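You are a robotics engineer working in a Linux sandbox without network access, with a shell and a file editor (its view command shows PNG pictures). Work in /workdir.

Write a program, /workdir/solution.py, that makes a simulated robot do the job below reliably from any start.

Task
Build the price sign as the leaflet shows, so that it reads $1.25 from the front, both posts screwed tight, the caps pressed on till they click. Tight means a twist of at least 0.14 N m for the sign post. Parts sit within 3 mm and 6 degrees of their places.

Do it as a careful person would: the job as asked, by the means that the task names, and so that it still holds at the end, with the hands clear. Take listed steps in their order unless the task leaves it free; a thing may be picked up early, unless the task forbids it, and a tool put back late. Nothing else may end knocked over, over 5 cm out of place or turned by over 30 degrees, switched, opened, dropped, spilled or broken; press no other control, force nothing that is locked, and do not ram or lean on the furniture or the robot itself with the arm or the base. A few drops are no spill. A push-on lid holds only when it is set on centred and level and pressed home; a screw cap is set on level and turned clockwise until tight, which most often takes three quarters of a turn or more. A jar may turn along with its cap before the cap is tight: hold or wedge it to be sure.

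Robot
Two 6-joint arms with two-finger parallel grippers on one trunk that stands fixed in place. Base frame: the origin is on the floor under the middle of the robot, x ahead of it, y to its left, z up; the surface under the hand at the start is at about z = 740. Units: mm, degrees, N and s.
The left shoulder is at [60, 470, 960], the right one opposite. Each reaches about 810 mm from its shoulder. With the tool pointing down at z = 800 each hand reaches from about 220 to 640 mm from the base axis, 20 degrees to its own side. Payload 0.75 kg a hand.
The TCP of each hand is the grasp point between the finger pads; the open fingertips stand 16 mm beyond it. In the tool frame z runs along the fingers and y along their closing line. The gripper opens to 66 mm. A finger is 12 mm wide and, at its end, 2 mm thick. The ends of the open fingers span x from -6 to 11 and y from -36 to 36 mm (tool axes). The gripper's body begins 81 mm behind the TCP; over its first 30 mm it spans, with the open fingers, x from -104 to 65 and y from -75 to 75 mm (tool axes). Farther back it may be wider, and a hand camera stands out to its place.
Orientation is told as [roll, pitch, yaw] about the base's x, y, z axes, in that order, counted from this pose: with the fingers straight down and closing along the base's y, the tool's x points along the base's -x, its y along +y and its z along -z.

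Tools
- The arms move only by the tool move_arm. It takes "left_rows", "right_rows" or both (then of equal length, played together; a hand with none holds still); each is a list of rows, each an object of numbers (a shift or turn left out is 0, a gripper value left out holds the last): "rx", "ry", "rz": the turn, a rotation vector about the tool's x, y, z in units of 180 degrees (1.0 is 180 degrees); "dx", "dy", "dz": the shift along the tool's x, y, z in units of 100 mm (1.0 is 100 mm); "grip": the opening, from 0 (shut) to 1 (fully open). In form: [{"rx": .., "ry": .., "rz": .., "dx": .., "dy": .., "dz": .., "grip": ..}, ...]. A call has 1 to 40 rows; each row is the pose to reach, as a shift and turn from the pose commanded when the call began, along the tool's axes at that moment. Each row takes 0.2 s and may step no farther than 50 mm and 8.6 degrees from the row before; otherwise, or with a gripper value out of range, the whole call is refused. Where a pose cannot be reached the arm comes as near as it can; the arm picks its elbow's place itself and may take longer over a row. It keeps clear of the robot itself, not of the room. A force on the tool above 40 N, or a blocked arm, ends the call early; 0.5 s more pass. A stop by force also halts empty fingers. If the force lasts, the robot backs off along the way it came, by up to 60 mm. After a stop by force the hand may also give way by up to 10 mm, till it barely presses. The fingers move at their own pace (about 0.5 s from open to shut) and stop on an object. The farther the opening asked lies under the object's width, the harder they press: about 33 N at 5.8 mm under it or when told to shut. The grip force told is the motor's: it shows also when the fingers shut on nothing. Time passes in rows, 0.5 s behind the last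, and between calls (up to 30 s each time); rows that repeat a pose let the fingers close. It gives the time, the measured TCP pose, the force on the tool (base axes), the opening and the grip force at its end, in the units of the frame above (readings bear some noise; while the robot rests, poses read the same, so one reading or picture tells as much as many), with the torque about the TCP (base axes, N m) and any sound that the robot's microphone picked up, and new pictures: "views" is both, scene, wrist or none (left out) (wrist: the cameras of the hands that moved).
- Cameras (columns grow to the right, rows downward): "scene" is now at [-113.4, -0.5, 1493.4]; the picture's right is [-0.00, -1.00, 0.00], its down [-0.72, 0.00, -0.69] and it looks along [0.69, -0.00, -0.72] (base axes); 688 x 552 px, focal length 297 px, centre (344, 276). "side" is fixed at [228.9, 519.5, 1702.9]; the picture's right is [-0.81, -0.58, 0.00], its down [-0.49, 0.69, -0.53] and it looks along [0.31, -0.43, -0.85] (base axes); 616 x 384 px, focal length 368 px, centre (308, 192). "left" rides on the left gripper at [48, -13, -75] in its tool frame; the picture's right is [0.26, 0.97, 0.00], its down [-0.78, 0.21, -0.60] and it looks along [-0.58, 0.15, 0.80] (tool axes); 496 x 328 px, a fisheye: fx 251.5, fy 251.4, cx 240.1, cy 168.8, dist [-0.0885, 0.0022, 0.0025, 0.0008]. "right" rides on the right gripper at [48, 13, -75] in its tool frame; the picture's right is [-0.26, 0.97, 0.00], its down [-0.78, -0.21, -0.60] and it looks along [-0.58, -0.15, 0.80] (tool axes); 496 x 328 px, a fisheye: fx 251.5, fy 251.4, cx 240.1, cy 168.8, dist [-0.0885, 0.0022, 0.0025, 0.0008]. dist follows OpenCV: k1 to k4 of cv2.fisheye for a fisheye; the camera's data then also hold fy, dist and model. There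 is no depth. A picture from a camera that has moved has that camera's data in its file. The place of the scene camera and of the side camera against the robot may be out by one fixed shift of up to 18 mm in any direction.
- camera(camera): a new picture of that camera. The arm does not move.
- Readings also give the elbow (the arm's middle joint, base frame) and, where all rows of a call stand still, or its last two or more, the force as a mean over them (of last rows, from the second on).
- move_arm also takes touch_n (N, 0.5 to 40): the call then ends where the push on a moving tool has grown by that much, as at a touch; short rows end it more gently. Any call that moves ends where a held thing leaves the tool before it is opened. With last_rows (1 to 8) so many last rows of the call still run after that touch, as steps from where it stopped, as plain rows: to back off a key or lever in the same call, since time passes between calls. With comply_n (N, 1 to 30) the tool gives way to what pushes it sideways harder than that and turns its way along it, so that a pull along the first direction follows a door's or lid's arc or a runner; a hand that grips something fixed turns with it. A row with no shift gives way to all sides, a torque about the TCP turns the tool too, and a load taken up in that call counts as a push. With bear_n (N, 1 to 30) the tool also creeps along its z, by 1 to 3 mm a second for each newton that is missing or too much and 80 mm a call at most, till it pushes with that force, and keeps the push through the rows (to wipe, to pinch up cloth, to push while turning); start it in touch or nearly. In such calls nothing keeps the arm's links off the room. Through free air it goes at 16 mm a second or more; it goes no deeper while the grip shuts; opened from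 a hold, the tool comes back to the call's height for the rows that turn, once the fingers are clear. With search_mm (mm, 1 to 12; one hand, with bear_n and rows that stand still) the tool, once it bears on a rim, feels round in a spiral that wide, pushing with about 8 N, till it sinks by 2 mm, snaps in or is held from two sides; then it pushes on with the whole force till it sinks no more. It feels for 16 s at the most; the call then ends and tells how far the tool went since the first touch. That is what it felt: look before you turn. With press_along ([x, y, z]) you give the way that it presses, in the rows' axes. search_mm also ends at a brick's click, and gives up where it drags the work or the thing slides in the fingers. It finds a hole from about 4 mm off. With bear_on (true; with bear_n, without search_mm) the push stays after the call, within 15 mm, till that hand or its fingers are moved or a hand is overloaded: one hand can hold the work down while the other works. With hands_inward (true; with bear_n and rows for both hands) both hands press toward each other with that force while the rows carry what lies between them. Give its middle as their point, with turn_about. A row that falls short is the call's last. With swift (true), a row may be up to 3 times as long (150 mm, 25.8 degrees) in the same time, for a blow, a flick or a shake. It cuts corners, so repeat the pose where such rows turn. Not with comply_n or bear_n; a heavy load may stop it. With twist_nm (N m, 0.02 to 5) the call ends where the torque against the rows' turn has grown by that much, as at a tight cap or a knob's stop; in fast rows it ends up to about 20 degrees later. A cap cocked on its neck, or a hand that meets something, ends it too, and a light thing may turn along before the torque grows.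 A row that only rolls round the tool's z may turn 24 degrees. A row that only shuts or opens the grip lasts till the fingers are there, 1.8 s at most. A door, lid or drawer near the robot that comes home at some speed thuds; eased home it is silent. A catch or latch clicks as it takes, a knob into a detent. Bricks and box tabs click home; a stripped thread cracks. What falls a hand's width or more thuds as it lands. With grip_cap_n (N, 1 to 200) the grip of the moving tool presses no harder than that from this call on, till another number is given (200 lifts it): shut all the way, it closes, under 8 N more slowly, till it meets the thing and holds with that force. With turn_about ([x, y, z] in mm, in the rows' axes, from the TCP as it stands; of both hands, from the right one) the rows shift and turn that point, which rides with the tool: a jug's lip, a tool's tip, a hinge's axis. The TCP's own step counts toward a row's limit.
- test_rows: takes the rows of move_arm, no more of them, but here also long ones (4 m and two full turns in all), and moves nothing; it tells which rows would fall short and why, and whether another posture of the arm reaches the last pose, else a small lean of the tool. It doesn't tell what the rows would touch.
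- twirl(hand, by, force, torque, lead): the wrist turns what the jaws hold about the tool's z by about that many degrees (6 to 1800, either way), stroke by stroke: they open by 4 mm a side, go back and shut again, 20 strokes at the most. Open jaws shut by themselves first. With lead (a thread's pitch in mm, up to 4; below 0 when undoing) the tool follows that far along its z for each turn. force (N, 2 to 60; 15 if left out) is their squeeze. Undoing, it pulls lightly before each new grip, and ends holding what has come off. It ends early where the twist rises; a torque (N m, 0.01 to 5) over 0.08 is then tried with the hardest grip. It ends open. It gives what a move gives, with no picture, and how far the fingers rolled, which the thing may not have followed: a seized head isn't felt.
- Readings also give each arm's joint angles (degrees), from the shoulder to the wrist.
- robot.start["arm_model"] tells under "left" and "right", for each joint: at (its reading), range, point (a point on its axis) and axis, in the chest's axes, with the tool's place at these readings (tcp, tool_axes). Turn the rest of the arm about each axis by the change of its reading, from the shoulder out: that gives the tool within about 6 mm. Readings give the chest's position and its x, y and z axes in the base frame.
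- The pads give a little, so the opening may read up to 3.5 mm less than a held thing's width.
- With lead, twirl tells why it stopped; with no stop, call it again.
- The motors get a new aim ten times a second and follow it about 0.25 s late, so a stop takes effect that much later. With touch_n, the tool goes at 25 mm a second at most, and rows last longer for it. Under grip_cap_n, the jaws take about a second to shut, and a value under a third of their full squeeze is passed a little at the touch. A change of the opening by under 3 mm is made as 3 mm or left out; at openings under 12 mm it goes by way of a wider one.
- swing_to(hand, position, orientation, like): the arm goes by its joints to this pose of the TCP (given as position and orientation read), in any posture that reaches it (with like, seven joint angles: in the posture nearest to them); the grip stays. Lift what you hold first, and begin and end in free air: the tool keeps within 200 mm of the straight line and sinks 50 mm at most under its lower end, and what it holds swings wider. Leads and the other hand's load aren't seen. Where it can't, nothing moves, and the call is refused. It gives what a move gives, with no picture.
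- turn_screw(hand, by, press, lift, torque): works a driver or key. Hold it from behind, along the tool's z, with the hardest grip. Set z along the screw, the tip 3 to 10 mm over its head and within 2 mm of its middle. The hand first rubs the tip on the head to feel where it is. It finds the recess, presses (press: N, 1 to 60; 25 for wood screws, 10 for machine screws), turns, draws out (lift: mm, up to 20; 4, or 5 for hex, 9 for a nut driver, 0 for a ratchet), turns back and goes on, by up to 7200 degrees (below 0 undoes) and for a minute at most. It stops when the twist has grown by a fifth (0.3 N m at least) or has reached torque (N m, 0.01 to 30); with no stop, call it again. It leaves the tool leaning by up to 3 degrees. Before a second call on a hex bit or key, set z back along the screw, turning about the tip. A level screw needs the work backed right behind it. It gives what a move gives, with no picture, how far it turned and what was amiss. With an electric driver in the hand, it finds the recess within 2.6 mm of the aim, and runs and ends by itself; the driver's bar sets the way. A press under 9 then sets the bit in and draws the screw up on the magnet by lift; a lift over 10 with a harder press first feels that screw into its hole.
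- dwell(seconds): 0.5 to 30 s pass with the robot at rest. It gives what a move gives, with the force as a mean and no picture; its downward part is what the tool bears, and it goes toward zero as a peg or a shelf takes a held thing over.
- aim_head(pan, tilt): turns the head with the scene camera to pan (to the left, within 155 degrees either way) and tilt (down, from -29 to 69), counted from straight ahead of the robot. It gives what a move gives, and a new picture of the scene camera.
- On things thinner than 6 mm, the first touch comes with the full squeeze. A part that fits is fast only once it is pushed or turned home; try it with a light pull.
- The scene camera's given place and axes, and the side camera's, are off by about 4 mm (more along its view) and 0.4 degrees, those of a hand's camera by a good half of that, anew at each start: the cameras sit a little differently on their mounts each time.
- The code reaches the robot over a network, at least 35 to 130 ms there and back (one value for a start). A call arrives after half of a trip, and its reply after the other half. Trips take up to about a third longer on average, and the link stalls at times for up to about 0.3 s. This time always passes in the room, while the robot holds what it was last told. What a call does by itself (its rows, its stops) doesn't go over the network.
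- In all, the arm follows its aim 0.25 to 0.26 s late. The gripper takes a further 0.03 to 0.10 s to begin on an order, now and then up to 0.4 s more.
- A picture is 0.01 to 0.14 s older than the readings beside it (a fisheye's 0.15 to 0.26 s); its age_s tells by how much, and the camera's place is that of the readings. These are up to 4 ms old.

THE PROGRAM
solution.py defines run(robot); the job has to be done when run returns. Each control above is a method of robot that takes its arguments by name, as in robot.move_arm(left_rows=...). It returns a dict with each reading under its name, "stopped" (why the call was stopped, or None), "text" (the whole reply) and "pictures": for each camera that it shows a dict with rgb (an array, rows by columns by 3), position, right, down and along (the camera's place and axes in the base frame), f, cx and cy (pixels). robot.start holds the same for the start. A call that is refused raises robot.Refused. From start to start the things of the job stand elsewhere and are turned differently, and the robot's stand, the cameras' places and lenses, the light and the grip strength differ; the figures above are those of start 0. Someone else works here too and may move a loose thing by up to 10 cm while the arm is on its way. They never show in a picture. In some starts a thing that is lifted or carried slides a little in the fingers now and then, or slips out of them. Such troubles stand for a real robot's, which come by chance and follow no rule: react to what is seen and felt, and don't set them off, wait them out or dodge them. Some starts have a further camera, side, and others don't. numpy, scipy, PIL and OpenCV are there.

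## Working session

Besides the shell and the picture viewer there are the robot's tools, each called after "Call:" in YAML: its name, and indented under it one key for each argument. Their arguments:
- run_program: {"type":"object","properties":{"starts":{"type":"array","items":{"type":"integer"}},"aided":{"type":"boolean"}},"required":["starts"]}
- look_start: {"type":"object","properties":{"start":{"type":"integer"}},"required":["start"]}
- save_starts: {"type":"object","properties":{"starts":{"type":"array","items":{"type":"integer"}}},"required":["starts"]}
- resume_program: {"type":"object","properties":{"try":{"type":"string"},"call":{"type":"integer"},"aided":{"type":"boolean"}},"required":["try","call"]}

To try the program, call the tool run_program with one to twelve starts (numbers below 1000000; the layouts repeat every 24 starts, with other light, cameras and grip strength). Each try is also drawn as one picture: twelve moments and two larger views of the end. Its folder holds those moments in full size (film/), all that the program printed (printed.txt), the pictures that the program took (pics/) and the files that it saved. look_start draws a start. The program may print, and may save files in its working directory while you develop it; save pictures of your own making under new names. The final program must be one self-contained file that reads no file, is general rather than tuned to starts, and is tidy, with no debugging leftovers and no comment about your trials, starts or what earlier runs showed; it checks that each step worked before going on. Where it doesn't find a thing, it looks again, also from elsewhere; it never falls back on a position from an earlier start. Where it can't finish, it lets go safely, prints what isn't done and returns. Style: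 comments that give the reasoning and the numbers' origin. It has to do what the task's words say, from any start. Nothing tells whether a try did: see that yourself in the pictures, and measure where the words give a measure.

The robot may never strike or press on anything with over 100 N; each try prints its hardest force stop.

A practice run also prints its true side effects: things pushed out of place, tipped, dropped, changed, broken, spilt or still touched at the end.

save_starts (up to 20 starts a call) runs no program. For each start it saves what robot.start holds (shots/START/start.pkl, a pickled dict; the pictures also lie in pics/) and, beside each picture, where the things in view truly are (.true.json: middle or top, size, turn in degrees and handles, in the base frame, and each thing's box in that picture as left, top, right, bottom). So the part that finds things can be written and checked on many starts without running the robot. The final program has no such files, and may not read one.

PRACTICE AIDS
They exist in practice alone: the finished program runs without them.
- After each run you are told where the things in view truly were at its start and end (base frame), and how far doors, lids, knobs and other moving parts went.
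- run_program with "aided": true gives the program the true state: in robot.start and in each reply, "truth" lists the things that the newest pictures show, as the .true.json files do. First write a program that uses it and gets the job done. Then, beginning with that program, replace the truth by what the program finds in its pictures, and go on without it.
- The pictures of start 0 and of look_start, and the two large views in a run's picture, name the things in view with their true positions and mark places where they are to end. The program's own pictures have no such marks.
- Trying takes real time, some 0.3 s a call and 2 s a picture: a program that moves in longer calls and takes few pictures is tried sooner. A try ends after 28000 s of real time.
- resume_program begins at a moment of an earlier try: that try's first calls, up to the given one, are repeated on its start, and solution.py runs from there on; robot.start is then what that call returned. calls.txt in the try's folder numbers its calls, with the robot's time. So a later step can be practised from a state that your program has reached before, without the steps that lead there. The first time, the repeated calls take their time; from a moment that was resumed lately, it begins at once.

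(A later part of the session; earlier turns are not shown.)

```bash
cd /workdir && cat src/a_geom.py src/b_shapes.py src/c_view.py src/d_hand.py src/e_parts.py
```

```text
import itertools

import cv2
import numpy as np
from scipy.spatial import ConvexHull, cKDTree
from scipy.spatial.transform import Rotation

# ---------------------------------------------------------------------------
# Poses and the arms' kinematics. Lengths are mm, angles degrees, poses 4 x 4.
# ---------------------------------------------------------------------------

HANDS = ("left", "right")
OTHER = {"left": "right", "right": "left"}
TABLE = 740.0
DOWN = np.diag([-1.0, 1.0, -1.0])  # the tool's axes at orientation [0, 0, 0]
UP = np.array([0.0, 0.0, 1.0])

# Link lengths: robot.start["arm_model"] turned back to zero readings.
SHOULDER = {"left": np.array([60.0, 470.0, 960.0]), "right": np.array([60.0, -470.0, 960.0])}
ROLL_SIGN = {"left": -1.0, "right": 1.0}
UPPER_ARM = np.array([59.6, 0.0, 300.0])
FOREARM = 300.0
WRIST_TO_TCP = 199.8


def rot_x(a):
    c, s = np.cos(np.radians(a)), np.sin(np.radians(a))
    return np.array([[1, 0, 0], [0, c, -s], [0, s, c]])


def rot_y(a):
    c, s = np.cos(np.radians(a)), np.sin(np.radians(a))
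    return np.array([[c, 0, s], [0, 1, 0], [-s, 0, c]])


def rot_z(a):
    c, s = np.cos(np.radians(a)), np.sin(np.radians(a))
    return np.array([[c, -s, 0], [s, c, 0], [0, 0, 1]])


def turn(vector):
    return cv2.Rodrigues(np.radians(np.asarray(vector, float)))[0]


def turn_of(R):
    skew = np.array([R[2, 1] - R[1, 2], R[0, 2] - R[2, 0], R[1, 0] - R[0, 1]]) / 2
    sine, cosine = np.linalg.norm(skew), (np.trace(R) - 1) / 2
    if cosine < -0.9:
        return Rotation.from_matrix(R).as_rotvec(degrees=True)
    return np.degrees(skew * (np.arctan2(sine, cosine) / sine if sine > 1e-9 else 1.0))


def pose(p=(0, 0, 0), R=None):
    T = np.eye(4)
    T[:3, 3] = p
    if R is not None:
        T[:3, :3] = R
    return T


def nudge(x):
    """The pose of a shift x[:3] and a turn x[3:]."""
    return pose(x[:3], turn(x[3:]))


def gap(A, B):
    """Shift and turn from A to B, in A's axes."""
    D = inverse(A) @ B
    return np.r_[D[:3, 3], turn_of(D[:3, :3])]


def inverse(T):
    return pose(-T[:3, :3].T @ T[:3, 3], T[:3, :3].T)


def carry(T, points):
    return np.asarray(points, float) @ T[:3, :3].T + T[:3, 3]


def shifted(T, by):
    return pose(T[:3, 3] + by, T[:3, :3])


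def between(A, B, share):
    return A @ nudge(gap(A, B) * share)


def standing(x, y, yaw=0.0, z=TABLE):
    return pose((x, y, z), rot_z(yaw))


def yaw_of(T):
    return np.degrees(np.arctan2(T[1, 0], T[0, 0]))


def lean_of(T):
    return np.degrees(np.arccos(np.clip(T[2, 2], -1, 1)))


def wrap(angle, period=360.0):
    return (angle + period / 2) % period - period / 2


def unit(v):
    v = np.asarray(v, float)
    return v / np.maximum(np.linalg.norm(v, axis=-1, keepdims=True), 1e-12)


def length(v):
    return np.linalg.norm(v, axis=-1)


def tool_axes(yaw=0.0, pitch=0.0):
    """Fingers down and turned by yaw, then tipped about their closing line to point along yaw."""
    return rot_z(yaw) @ rot_y(-pitch) @ DOWN


def links(hand, q):
    """The poses of the upper arm, the forearm and the tool at the six joint angles q."""
    s = ROLL_SIGN[hand]
    upper = pose(SHOULDER[hand], rot_z(s * q[0]) @ rot_y(q[1]))
    fore = upper @ pose(UPPER_ARM, rot_y(q[2]) @ rot_z(s * q[3]))
    return upper, fore, fore @ pose(UP * FOREARM, rot_y(q[4]) @ rot_z(s * q[5])) @ pose(UP * WRIST_TO_TCP)


def forward(hand, q):
    return links(hand, q)[2]


def jacobian(hand, q):
    """The tool's shift and turn, in its own axes, for a degree of each joint."""
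    s, (upper, fore, tool) = ROLL_SIGN[hand], links(hand, q)
    wrist = carry(fore, UP * FOREARM)
    axes = np.array([s * UP, upper[:3, 1], upper[:3, 1], s * fore[:3, 2], fore[:3, 1], s * tool[:3, 2]])
    levers = tool[:3, 3] - np.array([upper[:3, 3], upper[:3, 3], fore[:3, 3], wrist, wrist, wrist])
    return np.c_[np.radians(np.cross(axes, levers)) @ tool[:3, :3], axes @ tool[:3, :3]].T


def joints(hand, T):
    """Joint angles for a tool pose (elbow up, wrist bent down), or None beyond reach."""
    s = ROLL_SIGN[hand]
    w = T[:3, 3] - T[:3, 2] * WRIST_TO_TCP - SHOULDER[hand]
    upper, crank = length(UPPER_ARM), np.arctan2(UPPER_ARM[0], UPPER_ARM[2])
    cosine = (w @ w - upper ** 2 - FOREARM ** 2) / (2 * upper * FOREARM)
    if abs(cosine) >= 1:
        return None
    bend = np.arccos(cosine)
    swing = np.degrees(np.arctan2(w[1], w[0]))
    shoulder = np.degrees(np.arctan2(np.hypot(w[0], w[1]), w[2]) - crank
                          - np.arctan2(FOREARM * np.sin(bend), upper + FOREARM * cosine))
    elbow = np.degrees(bend + crank)
    M = (rot_z(swing) @ rot_y(shoulder + elbow)).T @ T[:3, :3]
    return np.array([s * swing, shoulder, elbow, s * np.degrees(np.arctan2(M[1, 2], M[0, 2])),
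                     np.degrees(np.arccos(np.clip(M[2, 2], -1, 1))),
                     s * np.degrees(np.arctan2(M[2, 1], -M[2, 0]))])


def read_pose(reply, hand):
    R = Rotation.from_euler("xyz", reply[hand + "_orientation"], degrees=True).as_matrix() @ DOWN
    return pose(reply[hand + "_position"], R)


# ---------------------------------------------------------------------------
# Shapes: the edges that a thing shows and the solids with which it hides others.
# ---------------------------------------------------------------------------

BLUE, YELLOW, RED, DARK, WHITE, CHROME, SLATE = range(7)
EDGE_STEP = 2.0


class Shape:
    """Edge samples (point, tangent, the normals of the two faces, stuff, is a hole's rim),
    upright round bodies, whose outline depends on the viewpoint, and the solids that hide and collide."""

    def __init__(self):
        self.edges = np.zeros((0, 14))
        self.rounds = np.zeros((0, 7))  # x, y, radius, z, the normal's radial and z part, stuff
        self.hulls = []
        self.drums = []
        self.skin = np.zeros((0, 3))  # points on the solids

    def _add(self, points, tangents, first, second, stuff, hole=False):
        n = len(points)
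        parts = [np.broadcast_to(v, (n, 3)) for v in (points, tangents, first, second)]
        self.edges = np.vstack([self.edges, np.hstack(parts + [np.tile([stuff, hole], (n, 1))])])

    def line(self, a, b, first, second, stuff, hole=False):
        a, b = np.array(a, float), np.array(b, float)
        n = max(1, int(length(b - a) / EDGE_STEP) - 1)
        shares = (np.arange(n) + 1) / (n + 1)
        self._add(a + shares[:, None] * (b - a), unit(b - a), unit(first), unit(second), stuff, hole)

    def rim(self, x, y, z, radius, facing, stuff, hole=False):
        a = np.linspace(0, 2 * np.pi, max(16, int(2 * np.pi * radius / EDGE_STEP)), endpoint=False)
        out = np.c_[np.cos(a), np.sin(a), 0 * a]
        self._add(out * radius + (x, y, z), np.cross(UP, out), UP * facing, -out if hole else out, stuff, hole)

    def box(self, low, high, stuff):
        corners, axes = np.array([low, high], float), np.eye(3)
        for i, j, k in ((0, 1, 2), (1, 2, 0), (2, 0, 1)):
            for u, v in itertools.product((0, 1), repeat=2):
                ends = corners.copy()
                ends[:, j], ends[:, k] = corners[u, j], corners[v, k]
                self.line(*ends, axes[j] * (2 * u - 1), axes[k] * (2 * v - 1), stuff)
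        return self.block(*corners.T)

    def block(self, xs, ys, zs, step=6.0):
        return self.solid(list(itertools.product(xs, ys, zs)), step)

    def solid(self, corners, step=6.0):
        hull = ConvexHull(corners)
        self.hulls.append(np.unique(hull.equations.round(6), axis=0))
        pairs = {tuple(sorted(pair)) for face in hull.simplices for pair in itertools.combinations(face, 2)}
        for a, b in hull.points[np.array(sorted(pairs))]:
            self._cover(np.linspace(a, b, int(length(b - a) / step) + 2))
        return self

    def pillar(self, x, y, radius, low, high):
        self.drums.append((x, y, radius, low, high))
        self._cover([(x + radius * np.cos(a), y + radius * np.sin(a), z) for a in np.arange(12) * np.pi / 6
                     for z in np.linspace(low, high, int((high - low) / 8) + 2)])
        return self

    def _cover(self, points):
        self.skin = np.unique(np.vstack([self.skin, points]).round(3), axis=0)
        self.low, self.high = self.skin.min(0), self.skin.max(0)

    def slot(self, x, y, z, long, wide, stuff):
        for s in (-1, 1):
            self.line((x - long / 2, y + s * wide / 2, z), (x + long / 2, y + s * wide / 2, z),
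                      UP, (0, -s, 0), stuff, True)
            self.line((x + s * long / 2, y - wide / 2, z), (x + s * long / 2, y + wide / 2, z),
                      UP, (-s, 0, 0), stuff, True)

    def lathe(self, x, y, profile, stuff):
        """A smooth round surface through the (radius, z) points of profile, listed upward."""
        profile = np.array(profile, float)
        along = unit(np.gradient(profile, axis=0))
        n = len(profile)
        self.rounds = np.vstack([self.rounds, np.c_[np.tile([x, y], (n, 1)), profile, along[:, 1], -along[:, 0],
                                                    np.full(n, stuff)]])

    def drum(self, x, y, radius, low, high, stuff):
        heights = np.linspace(low, high, max(4, int((high - low) / EDGE_STEP) + 1))[1:-1]
        self.lathe(x, y, [(radius, z) for z in heights], stuff)
        self.rim(x, y, low, radius, -1, stuff)
        self.rim(x, y, high, radius, 1, stuff)
        return self.pillar(x, y, radius, low, high)

    def plate(self, outline, thick, stuff):
        """A card standing in the x-z plane; outline runs anticlockwise seen from the front (-y)."""
        points = np.array([(x, 0, z) for x, z in outline], float)
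        half = np.array([0, thick / 2, 0])
        for a, b in zip(points, np.roll(points, -1, axis=0)):
            out = np.array([b[2] - a[2], 0, a[0] - b[0]])
            for s in (-1, 1):
                self.line(a + s * half, b + s * half, (0, s, 0), out, stuff)
        return self

    def seen_from(self, eye):
        """Edges facing the eye: points, tangents, outward directions, stuff, kind (0 outline, 1 crease, 2 hole)."""
        P, T, A, B = (self.edges[:, i:i + 3] for i in (0, 3, 6, 9))
        sight = unit(eye - P)
        a, b = np.sum(A * sight, 1), np.sum(B * sight, 1)
        hole = self.edges[:, 13] > 0
        keep = np.where(hole, a > 0.15, np.maximum(a, b) > 0.02)
        kind = np.where(hole, 2, np.minimum(a, b) > 0.02)
        # Across a crease or a hole's rim "outward" points from the first face to the second.
        out = np.where((kind == 0)[:, None], A + B, B - A * (kind == 1)[:, None])
        found = [np.c_[P, T, out, self.edges[:, 12], kind][keep]]
        x, y, radius, z, radial, rising, stuff = self.rounds.T
        far, bearing = np.hypot(eye[0] - x, eye[1] - y), np.arctan2(eye[1] - y, eye[0] - x)
        cosine = (radial * radius + rising * (z - eye[2])) / np.maximum(radial * far, 1e-6)
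        for s in (-1, 1):
            angle = bearing + s * np.arccos(np.clip(cosine, -1, 1))
            P = np.c_[x + radius * np.cos(angle), y + radius * np.sin(angle), z]
            N = np.c_[radial * np.cos(angle), radial * np.sin(angle), rising]
            found.append(np.c_[P, unit(np.cross(N, eye - P)), N, stuff, 0 * z][np.abs(cosine) < 1])
        return np.vstack(found)

    def hides(self, eye, points, grow):
        """Which of the points lie behind or in a solid that is grown by so many mm."""
        ray = points - eye
        ray = np.where(np.abs(ray) < 1e-9, 1e-9, ray)
        hidden = np.zeros(len(points), bool)
        for faces in self.hulls:
            rate = ray @ faces[:, :3].T
            t = (grow - faces[:, :3] @ eye - faces[:, 3]) / np.where(rate == 0, 1e-12, rate)
            enter, leave = np.where(rate < 0, t, -np.inf).max(1), np.where(rate < 0, np.inf, t).min(1)
            hidden |= (enter < np.minimum(leave, 1)) & (leave > 0)
        for x, y, radius, low, high in self.drums:
            offset = eye[:2] - (x, y)
            a, b = np.sum(ray[:, :2] ** 2, 1), ray[:, :2] @ offset
            square = b * b - a * (offset @ offset - (radius + grow) ** 2)
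            root = np.sqrt(np.maximum(square, 0))
            t = np.stack([(low - grow - eye[2]) / ray[:, 2], (high + grow - eye[2]) / ray[:, 2]])
            enter, leave = np.maximum(t.min(0), (-b - root) / a), np.minimum(t.max(0), (-b + root) / a)
            hidden |= (square > 0) & (enter < np.minimum(leave, 1)) & (leave > 0)
        return hidden

    def distance(self, points, far):
        """A lower bound of the points' least distance from the solids, at most far."""
        points = points[np.all((points > self.low - far) & (points < self.high + far), 1)]
        if not len(points):
            return far
        found = [(points @ faces[:, :3].T + faces[:, 3]).max(1).min() for faces in self.hulls]
        for x, y, radius, low, high in self.drums:
            found.append(np.maximum(length(points[:, :2] - (x, y)) - radius,
                                    np.abs(points[:, 2] - (low + high) / 2) - (high - low) / 2).min())
        return min(far, *found)


def clearance(ours, theirs, far):
    """The least distance, at most far, between two lists of (shape, pose)."""
    if not ours or not theirs:
        return far
    centres = np.array([carry(T, (shape.low + shape.high) / 2) for shape, T in theirs])
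    radii = np.array([length(shape.high - shape.low) / 2 for shape, _ in theirs])
    for shape, T in ours:
        back = inverse(T)
        outside = np.maximum(np.maximum(shape.low - carry(back, centres), carry(back, centres) - shape.high), 0)
        for i in np.flatnonzero(length(outside) - radii < far):
            other, there = theirs[i][0], back @ theirs[i][1]
            far = min(shape.distance(carry(there, other.skin), far), other.distance(carry(inverse(there), shape.skin), far))
            if far <= 0:
                return far
    return far


# ---------------------------------------------------------------------------
# Pictures, and fitting shapes to the edges in them.
# ---------------------------------------------------------------------------

def ramp(value, low, high):
    return np.clip((value - low) / (high - low), 0.0, 1.0)


def traits(rgb):
    """For each stuff a number that is high on it; ratios, so that the light's strength drops out."""
    r, g, b = rgb[..., 0], rgb[..., 1], rgb[..., 2]
    blue = (b - r) / (b + r + 20)
    dark = -np.log((r + g + b) / 3 + 12)
    return np.stack([blue, (np.minimum(r, g) - b) / (g + b + 20), (r - np.maximum(g, b)) / (r + g + 20),
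                     dark, np.log(np.minimum(r, b) + 12), 0 * r, blue + 0.3 * dark], -1)


class View:
    """One picture with its lens."""

    def __init__(self, picture):
        self.rgb = np.asarray(picture["rgb"], np.float32)
        self.height, self.width = self.rgb.shape[:2]
        self.smooth = cv2.GaussianBlur(self.rgb, (0, 0), 0.6)
        self.f = np.array([picture["f"], picture.get("fy", picture["f"])])
        self.dist = picture.get("dist")
        self.centre = np.array([picture["cx"], picture["cy"]]) - (0.5 if self.dist is None else 0.0)
< truncated lines 357-360 >
...       self.usable[3:-3, 3:-3] = True
        if self.dist is not None:
            rows, columns = np.mgrid[:self.height, :self.width]
            self.usable &= np.hypot(columns - self.centre[0], rows - self.centre[1]) < 245  # the image circle

    def _bent(self, angle):
        return angle * np.polyval(np.r_[self.dist[::-1], 1.0], angle * angle)

    def project(self, P):
        if self.dist is None:
            return P[..., :2] / np.maximum(P[..., 2:], 1e-3) * self.f + self.centre
        radius = np.maximum(length(P[..., :2]), 1e-9)
        angle = np.minimum(np.arctan2(radius, P[..., 2]), 1.5)
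        return P[..., :2] * (self._bent(angle) / radius)[..., None] * self.f + self.centre

    def rays(self, pixels):
        d = (np.asarray(pixels, float) - self.centre) / self.f
        if self.dist is None:
            return unit(np.concatenate([d, np.ones_like(d[..., :1])], -1))
        angles = np.linspace(0, 1.5, 600)
        angle = np.interp(length(d), self._bent(angles), angles)[..., None]
        return np.concatenate([unit(d) * np.sin(angle), np.cos(angle)], -1)

    def sees(self, pixels):
        u, v = np.round(pixels).astype(int).T
        inside = (u >= 0) & (u < self.width) & (v >= 0) & (v < self.height)
        return inside & self.usable[np.clip(v, 0, self.height - 1), np.clip(u, 0, self.width - 1)]

    def sample(self, image, pixels):
        pixels = pixels.astype(np.float32)
        return cv2.remap(image, pixels[..., 0], pixels[..., 1], cv2.INTER_LINEAR, borderMode=cv2.BORDER_REPLICATE)


class Outline:
    """The edge samples of one shape as a view should show them, and the edges found across each."""

    def __init__(self, view, shape, place, hiders=(), spacing=3.0):
        """place and the hiders' places are poses in the camera's frame."""
        self.view = view
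        found = shape.seen_from(inverse(place)[:3, 3])
        P = carry(place, found[:, :3])
        pixels = view.project(P)
        keep = (P[:, 2] > 5) & view.sees(pixels)
        for other, where in ((shape, place), *hiders):
            back = inverse(where)
            keep[keep] = ~other.hides(back[:3, 3], carry(back, P[keep]), -0.25 if other is shape else 0.4)
        along = view.project(P + found[:, 3:6] @ place[:3, :3].T * 0.1) - pixels
        keep &= length(along) * 10 * length(P) / view.f[0] > 0.2  # an edge seen end-on has no direction
        # One sample to a cell, as close neighbours tell the same.
        index = np.flatnonzero(keep)
        index = index[np.argsort(found[index, 10], kind="stable")]
        cells = np.floor(pixels[index] / spacing).astype(int)
        index = index[np.unique(cells[:, 0] * 4096 + cells[:, 1], return_index=True)[1]]
        found, P, self.pixels, along = found[index], P[index], pixels[index], unit(along[index])
        normal = np.c_[along[:, 1], -along[:, 0]]
        outward = view.project(P + found[:, 6:9] @ place[:3, :3].T * 0.1) - self.pixels
        self.normal = normal * np.where(np.sum(normal * outward, 1) < 0, -1, 1)[:, None]
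        self.points, self.stuff, self.kind = found[:, :3], found[:, 9].astype(int), found[:, 10].astype(int)
        # Pixels along the normal for each mm and degree that the shape moves in its own axes.
        slope = np.stack([np.sum((view.project(P + axis * 0.1) - self.pixels) * self.normal, 1) * 10
                          for axis in place[:3, :3].T], 1)
        self.slope = np.c_[slope, np.radians(np.cross(self.points, slope))]

    def search(self, reach):
        """For each sample the four likeliest edges within reach pixels: offsets and weights."""
        n, view = len(self.pixels), self.view
        self.offsets, self.weights = np.zeros((n, 4)), np.zeros((n, 4))
        if not n:
            return self
        steps = np.arange(-reach - 2.5, reach + 2.6, 0.5)
        line = self.pixels[:, None] + steps[None, :, None] * self.normal[:, None]
        side = (self.normal[:, ::-1] * (1, -1))[:, None]
        colour = sum(view.sample(view.smooth, line + k * side) for k in (-1.2, 0, 1.2)) / 3
        rise = length(colour[:, 2:] - colour[:, :-2]) / np.sqrt(3)
        before, middle, after = rise[:, 2:-4], rise[:, 3:-3], rise[:, 4:-2]
        inner, outer = colour[:, 1:-7], colour[:, 7:-1]
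        curve = np.minimum(before - 2 * middle + after, -1e-6)
        offsets = steps[4:-4] + np.clip((before - after) / (4 * curve), -0.25, 0.25)
        weights = ramp(middle / np.sqrt((inner + outer).mean(2) / 2 + 25), 0.12, 0.7)
        weights *= (middle >= before) & (middle > after) & view.sees(line[:, 4:-4].reshape(-1, 2)).reshape(n, -1)
        weights *= self._agreement(inner, outer)
        best = np.argsort(-weights, axis=1)[:, :4]
        self.offsets, self.weights = np.take_along_axis(offsets, best, 1), np.take_along_axis(weights, best, 1)
        return self

    def found(self):
        """The share of the samples that lie on an edge; creases, which the light may hide, count less."""
        counts = np.where(self.kind == 0, 1.0, 0.2)
        hit = ramp((self.weights * (np.abs(self.offsets) < 1.0)).max(1), 0.05, 0.25)
        return float(hit @ counts / max(counts.sum(), 1.0))

    def _agreement(self, inner, outer):
        """How well the colours on both sides of an edge suit the sample's stuff and kind."""
        stuff, kind = self.stuff[:, None], self.kind[:, None]
        inside, outside = traits(inner), traits(outer)
        own_in, own_out = (np.take_along_axis(t, stuff[..., None], 2)[..., 0] for t in (inside, outside))
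        # Per stuff: the trait's value from which it is that stuff, and its drop at a clear outline.
        start = np.array([0.0, 0.25, 0.22, -5.0, 4.0, -9.0, -1.75])[stuff]
        width = np.array([0.12, 0.15, 0.12, 0.35, 0.4, 1.0, 0.12])[stuff]
        drop = np.array([0.12, 0.15, 0.12, 0.25, 0.2, 1.0, 0.1])[stuff]
        is_in, is_out = ramp(own_in, start, start + width), ramp(own_out, start, start + width)
        outline = np.where(stuff == CHROME, 0.7, is_in * (0.15 + 0.85 * ramp(own_in - own_out, 0.2 * drop, drop)))
        crease = 0.5 * is_in * is_out
        hole = is_in * ramp(outside[..., DARK] - inside[..., DARK], 0.05, 0.25)
        return np.choose(kind, [outline, crease, hole])


CLUTTER = 0.08  # the weight of "no edge of mine is here"
EDGE_NOISE = 0.9  # pixels; about twice an edge's scatter, as neighbouring samples err alike


def edge_likelihood(offsets, weights, moved, sigma):
    return weights * np.exp(-0.5 * ((offsets - moved[..., None]) / sigma) ** 2)


def settle(slope, offsets, weights, mean, spread, start, sigmas, noise):
    """Expectation-maximisation: the step x, drawn from (mean, spread), that puts the samples on edges.
    Gives x, its covariance and a score."""
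    x, prior = start, np.linalg.inv(spread)
    for sigma in sigmas:
        like = edge_likelihood(offsets, weights, slope @ x, sigma)
        share = like / (CLUTTER + like.sum(1, keepdims=True)) / max(noise, sigma) ** 2
        firmness = prior + (slope * share.sum(1)[:, None]).T @ slope
        x = np.linalg.solve(firmness, prior @ mean + slope.T @ (share * offsets).sum(1))
    like = edge_likelihood(offsets, weights, slope @ x, sigmas[-1])
    # Neighbouring samples are not independent, so the evidence is counted at a third.
    score = np.log1p(like.sum(1) / CLUTTER).sum() / 3 - 0.5 * (x - mean) @ prior @ (x - mean)
    return x, np.linalg.inv(firmness), score


def best_start(slope, offsets, weights, mean, spread, noise, tries=2500):
    """The best of many random steps from the prior, each of the most promising ones settled first."""
    rng = np.random.default_rng(0)
    steps = rng.standard_normal((tries, len(spread))) * rng.uniform(0.3, 1.3, (tries, 1))
    root = np.linalg.cholesky(spread)
    steps[0] = np.linalg.solve(root, -mean)
    penalty = 0.5 * np.sum(steps ** 2, 1)
    steps = mean + steps @ root.T
    few = rng.permutation(len(slope))[:160]
    like = edge_likelihood(offsets[few], weights[few], steps @ slope[few].T, 2.5).sum(2)
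    scores = np.log1p(like / CLUTTER).sum(1) / 3 - penalty
    results = [settle(slope, offsets, weights, mean, spread, steps[i], (3, 2.5, 2, 1.5, 1.2, 1, 0.8, 0.8), noise)
               for i in {0, *np.argsort(-scores)[:12]}]
    return max(results, key=lambda result: result[2])[0]


# ---------------------------------------------------------------------------
# The gripper. A finger's points are (x, distance from its pad, z) in the tool's frame,
# triangulated from the hand cameras' pictures at several openings.
# ---------------------------------------------------------------------------

MOUNT = {"left": pose((48.0, -13.0, -75.0), rot_z(75.15) @ rot_x(-36.64)),
         "right": pose((48.0, 13.0, -75.0), rot_z(104.85) @ rot_x(-36.64))}
FULL_OPENING = 66.0
# Straight stretches of a finger's outline: from, to, outward direction.
FINGER_LINES = (((9.22, 3.52, 13.99), (17.89, 21.85, -28.78), (0.5, 0.7, 0.5)),
                ((9.57, 0.11, 16.99), (-0.41, 0.0, 16.71), (0.0, -1.0, 0.5)),
                ((-0.95, 0.0, 17.12), (-13.9, 3.59, -18.5), (-0.5, -1.0, 0.0)),
                ((-15.59, 4.06, -23.38), (-24.9, 6.68, -49.33), (-0.5, -1.0, 0.0)))
FINGER_BLADE = ((9.6, 0, 17), (-0.6, 0, 17), (9, 2.3, 17), (-0.6, 2.3, 17), (20, 26, -38), (-20, 26, -38),
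                (21, 4, -40), (-33, 8, -72), (21, 6, -72), (21, 27, -72), (-33, 27, -72))
FINGER_KNUCKLE = [(20 + 9.5 * np.cos(a), y, -51 + 9.5 * np.sin(a)) for a in np.arange(10) * np.pi / 5 for y in (5, 26)]


def finger_shape(side):
    shape, mirror = Shape(), np.array([1.0, side, 1.0])
    for a, b, out in FINGER_LINES:
        to_eye = unit(MOUNT["left"][:3, 3] * (1, 0, 1) - a)
        shape.line(a * mirror, b * mirror, (0.3 * unit(out) + to_eye) * mirror, (0.3 * unit(out) - to_eye) * mirror,
                   DARK)
    return shape


FINGER_OUTLINE = {side: finger_shape(side) for side in (-1, 1)}
FINGER_SOLID = {side: Shape().solid(np.array(FINGER_BLADE) * (1, side, 1), 8).solid(
    np.array(FINGER_KNUCKLE) * (1, side, 1), 12) for side in (-1, 1)}
# Behind the fingers: their bar, the motor, the bracket that stands out, and the wrist.
PALM_SOLID = (Shape().block((-25, 22), (-75, 75), (-111, -77), 12).block((-40, 20), (-20, 20), (-140, -85), 20)
              .block((-107, -40), (-26, 26), (-133, -92), 14).block((-32, 32), (-32, 32), (-228, -140), 20))
LENS_SOLID = Shape().block((-17, 17), (-17, 17), (-20, 8), 12)
UPPER_ARM_SOLID = Shape().block((-35, 35), (-45, 45), (-30, 330), 30).block((0, 90), (-50, 50), (265, 335), 30)
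FOREARM_SOLID = Shape().block((-28, 28), (-36, 36), (0, FOREARM + 20), 20)


def finger_solids(tool, opening):
    return [(FINGER_SOLID[side], tool @ pose((0, side * opening / 2, 0))) for side in (-1, 1)]


def hand_solids(hand, tool, opening):
    return finger_solids(tool, opening) + [(PALM_SOLID, tool), (LENS_SOLID, tool @ pose(MOUNT[hand][:3, 3]))]


def mask_fingers(view, mount, opening):
    """Takes the camera's own fingers, with a margin of about 3 pixels, out of the usable picture."""
    rows, columns = np.mgrid[0:view.height:2, 0:view.width:2]
    far = view.rays(np.c_[columns.ravel(), rows.ravel()] + 0.5) * 500
    hidden = np.zeros(len(far), bool)
    for shape, place in finger_solids(inverse(mount), opening):
        back = inverse(place)
        hidden |= shape.hides(back[:3, 3], carry(back, far), 0.3)
    hidden = cv2.dilate(hidden.reshape(rows.shape).astype(np.uint8), np.ones((3, 3), np.uint8))
    view.usable &= np.kron(hidden, np.ones((2, 2), np.uint8))[:view.height, :view.width] == 0


# ---------------------------------------------------------------------------
# The kit, measured from close pictures. A part's origin is the middle of its underside;
# x runs to the right of someone who reads the sign, y to its back, z up.
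# ---------------------------------------------------------------------------

BASE_TOP = 15.0
STUD_X, STUD_Y, STUD_TOP = 112.0, 7.5, 30.0
FOOT_SLOT_Y = -32.5
POST_FOOT, POST_SHOULDER, POST_TOP = 40.0, 114.0, 146.0
TILE_HEIGHT, TILE_THICK = 72.0, 6.0
SLOT_X = (-74.0, -33.0, 0.0, 33.0, 74.0)
PRICE = "$1.25"
RACK_PLACES = {(x, 0.0, 4.0): 20.0 if x == 78 else 36.0 for x in (-78.0, -26.0, 26.0, 78.0)}
RACK_PLACES.update({(x, 65.0, 36.0): 36.0 for x in (-52.0, 0.0, 52.0)})


def base_shape():
    shape = Shape().box((-132, -47.5, 0), (132, 47.5, BASE_TOP), BLUE)
    shape.slot(0, FOOT_SLOT_Y, BASE_TOP, 42.5, 5.5, BLUE)
    for x in (-STUD_X, STUD_X):
        shape.drum(x, STUD_Y, 3.8, BASE_TOP, STUD_TOP, CHROME)
    return shape


def rail_shape(height, half_wide, bore, slots):
    shape = Shape().box((-97.7, -half_wide, 0), (97.7, half_wide, height), DARK)
    for side in (-1, 1):
        shape.drum(side * STUD_X, 0, 12, 0, height, DARK).rim(side * STUD_X, 0, height, bore, 1, DARK, True)
        shape.block((side * 90, side * 108), (-8, 8), (0, height + 0.3))
    for x, long, wide in slots:
        shape.slot(x, 0, height, long, wide, DARK)
    return shape


def tile_shape(wide):
    return Shape().box((-wide / 2, -TILE_THICK / 2, 0), (wide / 2, TILE_THICK / 2, TILE_HEIGHT), YELLOW)


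def cap_shape():
    dome = [(10 * np.cos(a), 12 + 10 * np.sin(a)) for a in np.radians(np.arange(0, 91, 7.5))]
    shape = Shape()
    shape.lathe(0, 0, [(10, z) for z in (1.5, 4, 6.5, 9)] + dome, RED)
    shape.rim(0, 0, 0, 10, -1, RED)
    return shape.pillar(0, 0, 10, 0, 12).pillar(0, 0, 7, 12, 19)


def card_shape(top, tabs, tab_wide, tab_high, stuff):
    """top is the outline from the lower right corner round to the lower left one."""
    outline = list(top)
    shape = Shape().solid([(x, y, z) for x, z in top for y in (-2, 2)])
    for x in tabs:
        left, right = x - tab_wide / 2, x + tab_wide / 2
        outline += [(left, tab_high), (left, 0), (right, 0), (right, tab_high)]
        shape.block((left, right), (-2, 2), (0, tab_high))
    return shape.plate(outline, 4, stuff)


def mirrored(half):
    return list(half) + [(-x, z) for x, z in half[::-1] if x]


SHAPES = {
    "base": base_shape(),
    "post": Shape().drum(0, 0, 13, 0, POST_FOOT, CHROME).drum(0, 0, 6.3, POST_FOOT, POST_SHOULDER, CHROME)
    .drum(0, 0, 3.8, POST_SHOULDER, POST_TOP, CHROME),
    "tile rail": rail_shape(20, 10.5, 6.85, [(x, 37.2 if x else 21.3, 6.8) for x in SLOT_X]),
    "grooved rail": rail_shape(22, 10.8, 4.4, [(x, 32.8, 5.5) for x in (-50, 50)]),
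    "tile": tile_shape(36),
    "point tile": tile_shape(20),
    "cap": cap_shape(),
    "header card": card_shape(mirrored([(95, 11)] + [(x, 81 - 14 * (x / 95) ** 2) for x in (95, 76, 57, 38, 19, 0)]),
                              (-50, 50), 31.5, 11, RED),
    "foot card": card_shape(mirrored([(42.2, 11), (45, 13.8), (45, 42.2), (42.2, 45)]), (0,), 41, 11, WHITE),
    "rack": Shape().box((-109.8, -17.5, 0), (109.8, 17.5, 16.5), SLATE)
    .box((-109.8, 47.5, 0), (109.8, 82.5, 48.6), SLATE),
    "stand": Shape().box((-85.4, -37, 0), (85.4, 37, 14.7), SLATE),
}
```

```bash
cd /workdir && sed -n 25,36p src/c_view.py; cat src/f_belief.py src/g_arm.py
```

```text
        self.f = np.array([picture["f"], picture.get("fy", picture["f"])])
        self.dist = picture.get("dist")
        self.centre = np.array([picture["cx"], picture["cy"]]) - (0.5 if self.dist is None else 0.0)
        u, _, v = np.linalg.svd(np.array([picture["right"], picture["down"], picture["along"]], float).T)
        self.given = pose(picture["position"], u @ v)
        self.usable = np.zeros((self.height, self.width), bool)
        self.usable[3:-3, 3:-3] = True
        if self.dist is not None:
            rows, columns = np.mgrid[:self.height, :self.width]
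            self.usable &= np.hypot(columns - self.centre[0], rows - self.centre[1]) < 245  # the image circle

    def _bent(self, angle):
# ---------------------------------------------------------------------------
# The belief: one Kalman filter over the arms' errors, the cameras' mounts and all parts' places.
# Every picture corrects them together, so a held part is known well against its target even
# though the arm itself is millimetres and degrees from where it reads.
# ---------------------------------------------------------------------------

def transfer(T):
    """The matrix that turns a small shift and turn of a frame into that of a frame at T in it."""
    R, arm = T[:3, :3].T, np.radians(np.cross(np.eye(3), T[:3, 3]).T)
    return np.block([[R, R @ arm], [np.zeros((3, 3)), R]])


def sigmas(shift, angle):
    return np.r_[np.broadcast_to(shift, 3), np.broadcast_to(angle, 3)]


class Body:
    """A rigid thing whose place counts from its parent: another body, an arm, or the room (None)."""

    def __init__(self, kind, place, parent=None):
        self.kind, self.place, self.parent = kind, place, parent
        self.shape = SHAPES.get(kind)
        self.slots = None
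        self.lost = False

    @property
    def pose(self):
        return self.place if self.parent is None else self.parent.pose @ self.place

    def slope(self, size):
        """How its pose, in its own axes, changes with the filter's state."""
        J = np.zeros((6, size)) if self.parent is None else transfer(self.place) @ self.parent.slope(size)
        J[:, self.slots] += np.eye(6)
        return J

    def correct(self, step):
        self.place = self.place @ nudge(step)

    def rides_on(self, other):
        return self is other or self.parent is other or isinstance(self.parent, Body) and self.parent.rides_on(other)


class Belief:
    def __init__(self):
        self.frames = []
        self.spread = np.zeros((0, 0))

    def add(self, frame, sigma):
        n = len(self.spread)
        frame.slots = slice(n, n + len(sigma))
        self.spread = np.pad(self.spread, (0, len(sigma)))
        self.spread[frame.slots, frame.slots] = np.diag(np.square(sigma))
        self.frames.append(frame)
        return frame

    def slope(self, body, base=None):
        """How the body's pose against base changes with the state."""
        J = body.slope(len(self.spread))
        if base is not None:
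            J = J - transfer(inverse(base.pose) @ body.pose) @ base.slope(len(self.spread))
        return J

    def doubt(self, body, base=None):
        J = self.slope(body, base)
        return J @ self.spread @ J.T

    def correct(self, step):
        for frame in self.frames:
            frame.correct(step[frame.slots])

    def rewrite(self, slots, rows, sigma):
        """The states in slots become rows @ state, with fresh noise."""
        F = np.eye(len(self.spread))
        F[slots] = rows
        self.spread = F @ self.spread @ F.T
        self.spread[slots, slots] += np.diag(np.square(sigma))

    def loosen(self, body, sigma):
        self.spread[body.slots, body.slots] += np.diag(np.square(sigma))

    def attach(self, body, parent, sigma=np.zeros(6)):
        """Hands the body to another parent where it is."""
        rows = self.slope(body, parent)
        body.place, body.parent = body.pose if parent is None else inverse(parent.pose) @ body.pose, parent
        self.rewrite(body.slots, rows, sigma)

    def put(self, body, parent, place, sigma):
        """Forgets where the body was: it is at place on parent."""
        body.place, body.parent, body.lost = place, parent, False
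        self.rewrite(body.slots, 0.0, sigma)

    def learn(self, rows, error, sigma):
        """A measurement: rows @ state is error, give or take sigma."""
        gain = self.spread @ rows.T @ np.linalg.inv(rows @ self.spread @ rows.T + np.diag(np.square(sigma)))
        self.spread -= gain @ rows @ self.spread
        self.spread = (self.spread + self.spread.T) / 2
        self.correct(gain @ error)

    def fit(self, view, camera, body, hiders, shape=None, needed=0.45):
        """Fits a body's edges to a picture. Gives the share of its outline that was found, or None if too
        little of it is in view; the belief changes only if that share is as large as needed."""
        shape, back = shape or body.shape, inverse(camera.pose)
        place = start = back @ body.pose
        hiders = [(solid, back @ where) for solid, where in hiders]
        outline = Outline(view, shape, place, hiders)
        if len(outline.pixels) < 14:
            return None
        J = self.slope(body, camera)
        # The shapes are good to about 0.1 mm, which no number of pictures improves.
        prior = J @ self.spread @ J.T + np.diag(sigmas(0.1, 0.08) ** 2)
        wander = np.sqrt(np.sum(outline.slope @ prior * outline.slope, 1))
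        reach = int(np.clip(3 * np.percentile(wander, 90) + 2, 4, 60))
        for reach in (reach, min(reach, 10), 4, 3)[0 if reach > 10 else 1:]:
            moved = gap(start, place)
            outline = Outline(view, shape, place, hiders).search(reach)
            if len(outline.pixels) < 10:
                return None
            data = outline.slope, outline.offsets, outline.weights
            first = best_start(*data, -moved, prior, EDGE_NOISE) if reach > 4 else np.zeros(6)
            step, after, _ = settle(*data, -moved, prior, first, (2, 1.4, 1, 0.8, 0.8), EDGE_NOISE)
            place = place @ nudge(step)
        self.outline = Outline(view, shape, place, hiders).search(3)
        share, moved = self.outline.found(), gap(start, place)
        firmness = np.linalg.inv(prior)
        self.surprise = np.sqrt(moved @ firmness @ moved)
        if self.surprise > 7:
            return 0.0
        if share >= needed:
            gain = self.spread @ J.T @ firmness
            self.spread -= gain @ (prior - after) @ gain.T
            self.spread = (self.spread + self.spread.T) / 2
            self.correct(gain @ moved)
        return share


# ---------------------------------------------------------------------------
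# The arms: where they truly are, and how to bring them somewhere.
# ---------------------------------------------------------------------------

# How far an arm is off its readings, from fitting pictures in many postures: joint offsets, their
# change with the angle (sine, cosine), the gears' play, the arm's foot, and the tool's seat.
PLAY = np.array([0.04, 0.04, 0.04, 0.22, 0.08, 0.26])
ARM_SIGMAS = np.r_[0.7, 0.7, 0.8, 1.5, 1.4, 1.6, np.full(12, 0.2), PLAY, sigmas(4.5, 0.2), sigmas(0.5, 0.2)]
# A moving joint trails its command by this many degrees (friction).
FRICTION = np.array([0.13, 0.74, 0.40, 0.10, 0.20, 0.16])
# Degrees that each joint gives for a N m, from pulling at a heavy thing.
SOFTNESS = np.array([0.8, 0.25, 0.27, 2.0, 1.3, 6.0])
# The joints' ranges, less a reserve; the elbow and the wrist are kept off their straight postures.
LOWEST = np.array([-150.0, -95.0, 26.0, -168.0, 18.0, -168.0])
HIGHEST = np.array([150.0, 67.0, 168.0, 168.0, 120.0, 168.0])


class Stuck(Exception):
    """A step did not work; the caller looks again and retries."""


def sag(hand, q):
    """What the command must differ from q to bear the arm's weight; fitted to moves in free air."""
    J = jacobian(hand, q)
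    down = -forward(hand, q)[2, :3]
    levers = down @ (J[:3] + np.radians(np.cross(J[3:].T, -110 * UP)).T) * 57.3  # of the hand's middle, mm
    return np.array([0, -0.004, -0.0015, -0.012, -0.007, 0]) * levers + (0, 0.77, 0, 0, 0, 0)


def give(hand, q, force):
    """What the command must differ from q for the tool to push with a force (base axes)."""
    return SOFTNESS * ((force @ forward(hand, q)[:3, :3]) @ jacobian(hand, q)[:3]) * 0.0573


class Arm:
    def __init__(self, hand):
        self.hand = hand
        self.errors = np.zeros(len(ARM_SIGMAS))
        self.q = self.command = self.opening = self.slots = self.camera = None
        self.offset = np.zeros(6)  # what sag() misses, learnt from the last moves
        self.held = None

    def bent(self, q):
        e, a = self.errors, np.radians(q)
        return q + e[:6] + e[6:12] * np.sin(a) + e[12:18] * np.cos(a) + e[18:24]

    def pose_at(self, q):
        foot = pose(SHOULDER[self.hand])
        return (foot @ nudge(self.errors[24:30]) @ inverse(foot) @ forward(self.hand, self.bent(q))
                @ nudge(self.errors[30:]))

    def refresh(self):
        self.pose = self.pose_at(self.q)

    def slope(self, size):
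        J, a = jacobian(self.hand, self.bent(self.q)), np.radians(self.q)
        rows = np.zeros((6, size))
        rows[:, self.slots] = np.c_[J, J * np.sin(a), J * np.cos(a), J,
                                    transfer(shifted(self.pose, -SHOULDER[self.hand])), np.eye(6)]
        return rows

    def correct(self, step):
        self.errors = self.errors + step
        self.refresh()

    def aim(self, T, rounds=2):
        """The joint readings at which the tool is truly at T, or None if that is out of reach."""
        read = T
        for _ in range(rounds):
            q = joints(self.hand, read)
            if q is None:
                return None
            read = read @ inverse(self.pose_at(q)) @ T
        return joints(self.hand, read)

    def solids(self, q=None, opening=None):
        q = self.q if q is None else q
        upper, fore, _ = links(self.hand, q)
        return (hand_solids(self.hand, self.pose_at(q), self.opening if opening is None else opening)
                + [(FOREARM_SOLID, fore), (UPPER_ARM_SOLID, upper)])


def reserve(q):
    """Degrees left to the nearest joint limit; below 0 if the posture is not to be used."""
    return -1.0 if q is None else float(np.minimum(q - LOWEST, HIGHEST - q).min())


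def row_of(start, T):
    return dict(zip(("dx", "dy", "dz", "rx", "ry", "rz"), (gap(start, T) / sigmas(100.0, 180.0)).tolist()))


class Rig:
    """The robot's controls, with the arms' state kept up to date."""

    def __init__(self, robot):
        self.robot, self.belief, self.clicks = robot, Belief(), 0
        self.arms = {hand: Arm(hand) for hand in HANDS}
        self.left, self.right = self.arms.values()
        for arm in self.arms.values():
            self.belief.add(arm, ARM_SIGMAS)
            arm.camera = self.belief.add(Body("camera", MOUNT[arm.hand], arm), sigmas((1.6, 1.3, 2.8), 0.25))
        self.read(robot.start)

    def other(self, arm):
        return self.arms[OTHER[arm.hand]]

    def read(self, reply):
        self.reply = reply
        self.clicks += "click" in reply.get("text", "")
        for arm in self.arms.values():
            q = joints(arm.hand, read_pose(reply, arm.hand))
            told = np.delete(reply[arm.hand + "_joint angles"], 2)
            if q is None or np.abs(q - told).max() > 3:
                q = told
            if arm.q is not None:
                # A joint that has moved may have crossed its play.
                kept = np.exp(-np.maximum(np.abs(q - arm.q) - 0.1, 0) / 1.0)
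                slots = slice(arm.slots.start + 18, arm.slots.start + 24)
                self.belief.rewrite(slots, np.eye(len(self.belief.spread))[slots] * kept[:, None],
                                    PLAY * np.sqrt(1 - kept ** 2))
                arm.errors[18:24] *= kept
            arm.q, arm.opening = q, reply[arm.hand + "_grip_width"]
            arm.refresh()
        return reply

    def call(self, name, **arguments):
        return self.read(getattr(self.robot, name)(**arguments))

    def swing(self, arm, q):
        """A move by the joints through free air; after it the commanded pose is known."""
        arm.command = T = forward(arm.hand, q + sag(arm.hand, q))
        self.call("swing_to", hand=arm.hand, position=T[:3, 3].tolist(), like=np.insert(q, 2, 0).tolist(),
                  orientation=Rotation.from_matrix(T[:3, :3] @ DOWN).as_euler("xyz", degrees=True).tolist())

    def play(self, arm, commands, opening=None, **options):
        """Sends commanded poses as rows. Gives why the call stopped, or None."""
        for first in range(0, len(commands), 40):
            part = commands[first:first + 40]
            rows = [row_of(arm.command, T) for T in part]
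            if opening is not None:
                rows[0]["grip"] = float(np.clip(opening / FULL_OPENING, 0, 1))
            reply = self.call("move_arm", **{arm.hand + "_rows": rows}, **options)
            arm.command = read_pose(reply, arm.hand) if reply["stopped"] else part[-1]
            if reply["stopped"]:
                return reply["stopped"]
        return None

    def follow(self, arm, path, speed, opening=None, push=None, **options):
        """Goes along joint postures at about speed mm/s, easing in and out. The command leads each joint
        by its sag and by its friction in the direction it moves, so that the arm arrives where asked.
        push is a force that the tool is to exert on the way."""
        hand, path = arm.hand, np.array([arm.q, *path])
        poses = [forward(hand, q) for q in path]
        steps = np.array([gap(A, B) for A, B in zip(poses, poses[1:])])
        # In rows of 0.2 s; a degree counts as 5 mm, which keeps the turns within the rows' limit.
        rows = np.r_[0, np.cumsum(np.maximum(length(steps[:, :3]), 5 * length(steps[:, 3:])) + 1e-6)] / (0.2 * speed)
        count = int(np.ceil(rows[-1] + min(rows[-1], 2.0)))
        ease = np.minimum(np.arange(count) + 1, np.arange(count, 0, -1)).clip(max=3)
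        way = np.array([np.interp(np.cumsum(ease) / ease.sum() * rows[-1], rows, column) for column in path.T]).T
        commanded = joints(hand, arm.command)
        lead = np.zeros(6) if commanded is None else commanded - arm.q - sag(hand, arm.q) - arm.offset
        lead, turned, commands, moving = np.clip(lead, -FRICTION, FRICTION), arm.q.copy(), [], np.zeros(6, bool)
        for q in way:
            moves = np.abs(q - turned) > 0.05
            lead, turned = np.where(moves, np.sign(q - turned) * FRICTION, lead), np.where(moves, q, turned)
            moving |= moves
            strain = 0.0 if push is None else give(hand, q, push)
            commands.append(forward(hand, q + sag(hand, q) + arm.offset + lead + strain))
        stopped = self.play(arm, in_steps(arm.command, commands), opening, **options)
        miss = path[-1] - arm.q
        if not stopped and not options and push is None and np.abs(miss).max() < 2.0:
            # Half of a miss is the scatter of single moves, so only half is learnt.
            arm.offset = np.clip(arm.offset + 0.5 * miss * moving, -2.5, 2.5)
        return stopped

    def line(self, arm, goal, start=None, step=12.0):
        """Postures along the straight way to a true tool pose, or None if one is out of reach."""
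        start = arm.pose if start is None else start
        way = gap(start, goal)
        count = int(max(length(way[:3]), 3 * length(way[3:])) / step) + 1
        path = [arm.aim(between(start, goal, (i + 1) / count)) for i in range(count)]
        return None if any(reserve(q) < -6 or q is None for q in path) else path

    def slide(self, arm, goal, speed=60.0, opening=None, **options):
        path = self.line(arm, goal)
        if path is None:
            raise Stuck("a straight move is out of reach")
        return self.follow(arm, path, speed, opening, **options)

    def relax(self, arm):
        """Takes the strain off the arm, so that it does not spring when it lets go."""
        self.play(arm, in_steps(arm.command, [forward(arm.hand, arm.q + sag(arm.hand, arm.q) + arm.offset)]))

    def grip(self, arm, opening, **options):
        return self.play(arm, [arm.command] * 2, opening, **options)


def in_steps(start, commands):
    """The same commands, with rows put in between where a step would be too long for one."""
    rows = []
    for T in commands:
        way = gap(start, T)
        count = int(max(length(way[:3]) / 48, length(way[3:]) / 8.3)) + 1
        rows += [between(start, T, (i + 1) / count) for i in range(count)]
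        start = T
    return rows
```

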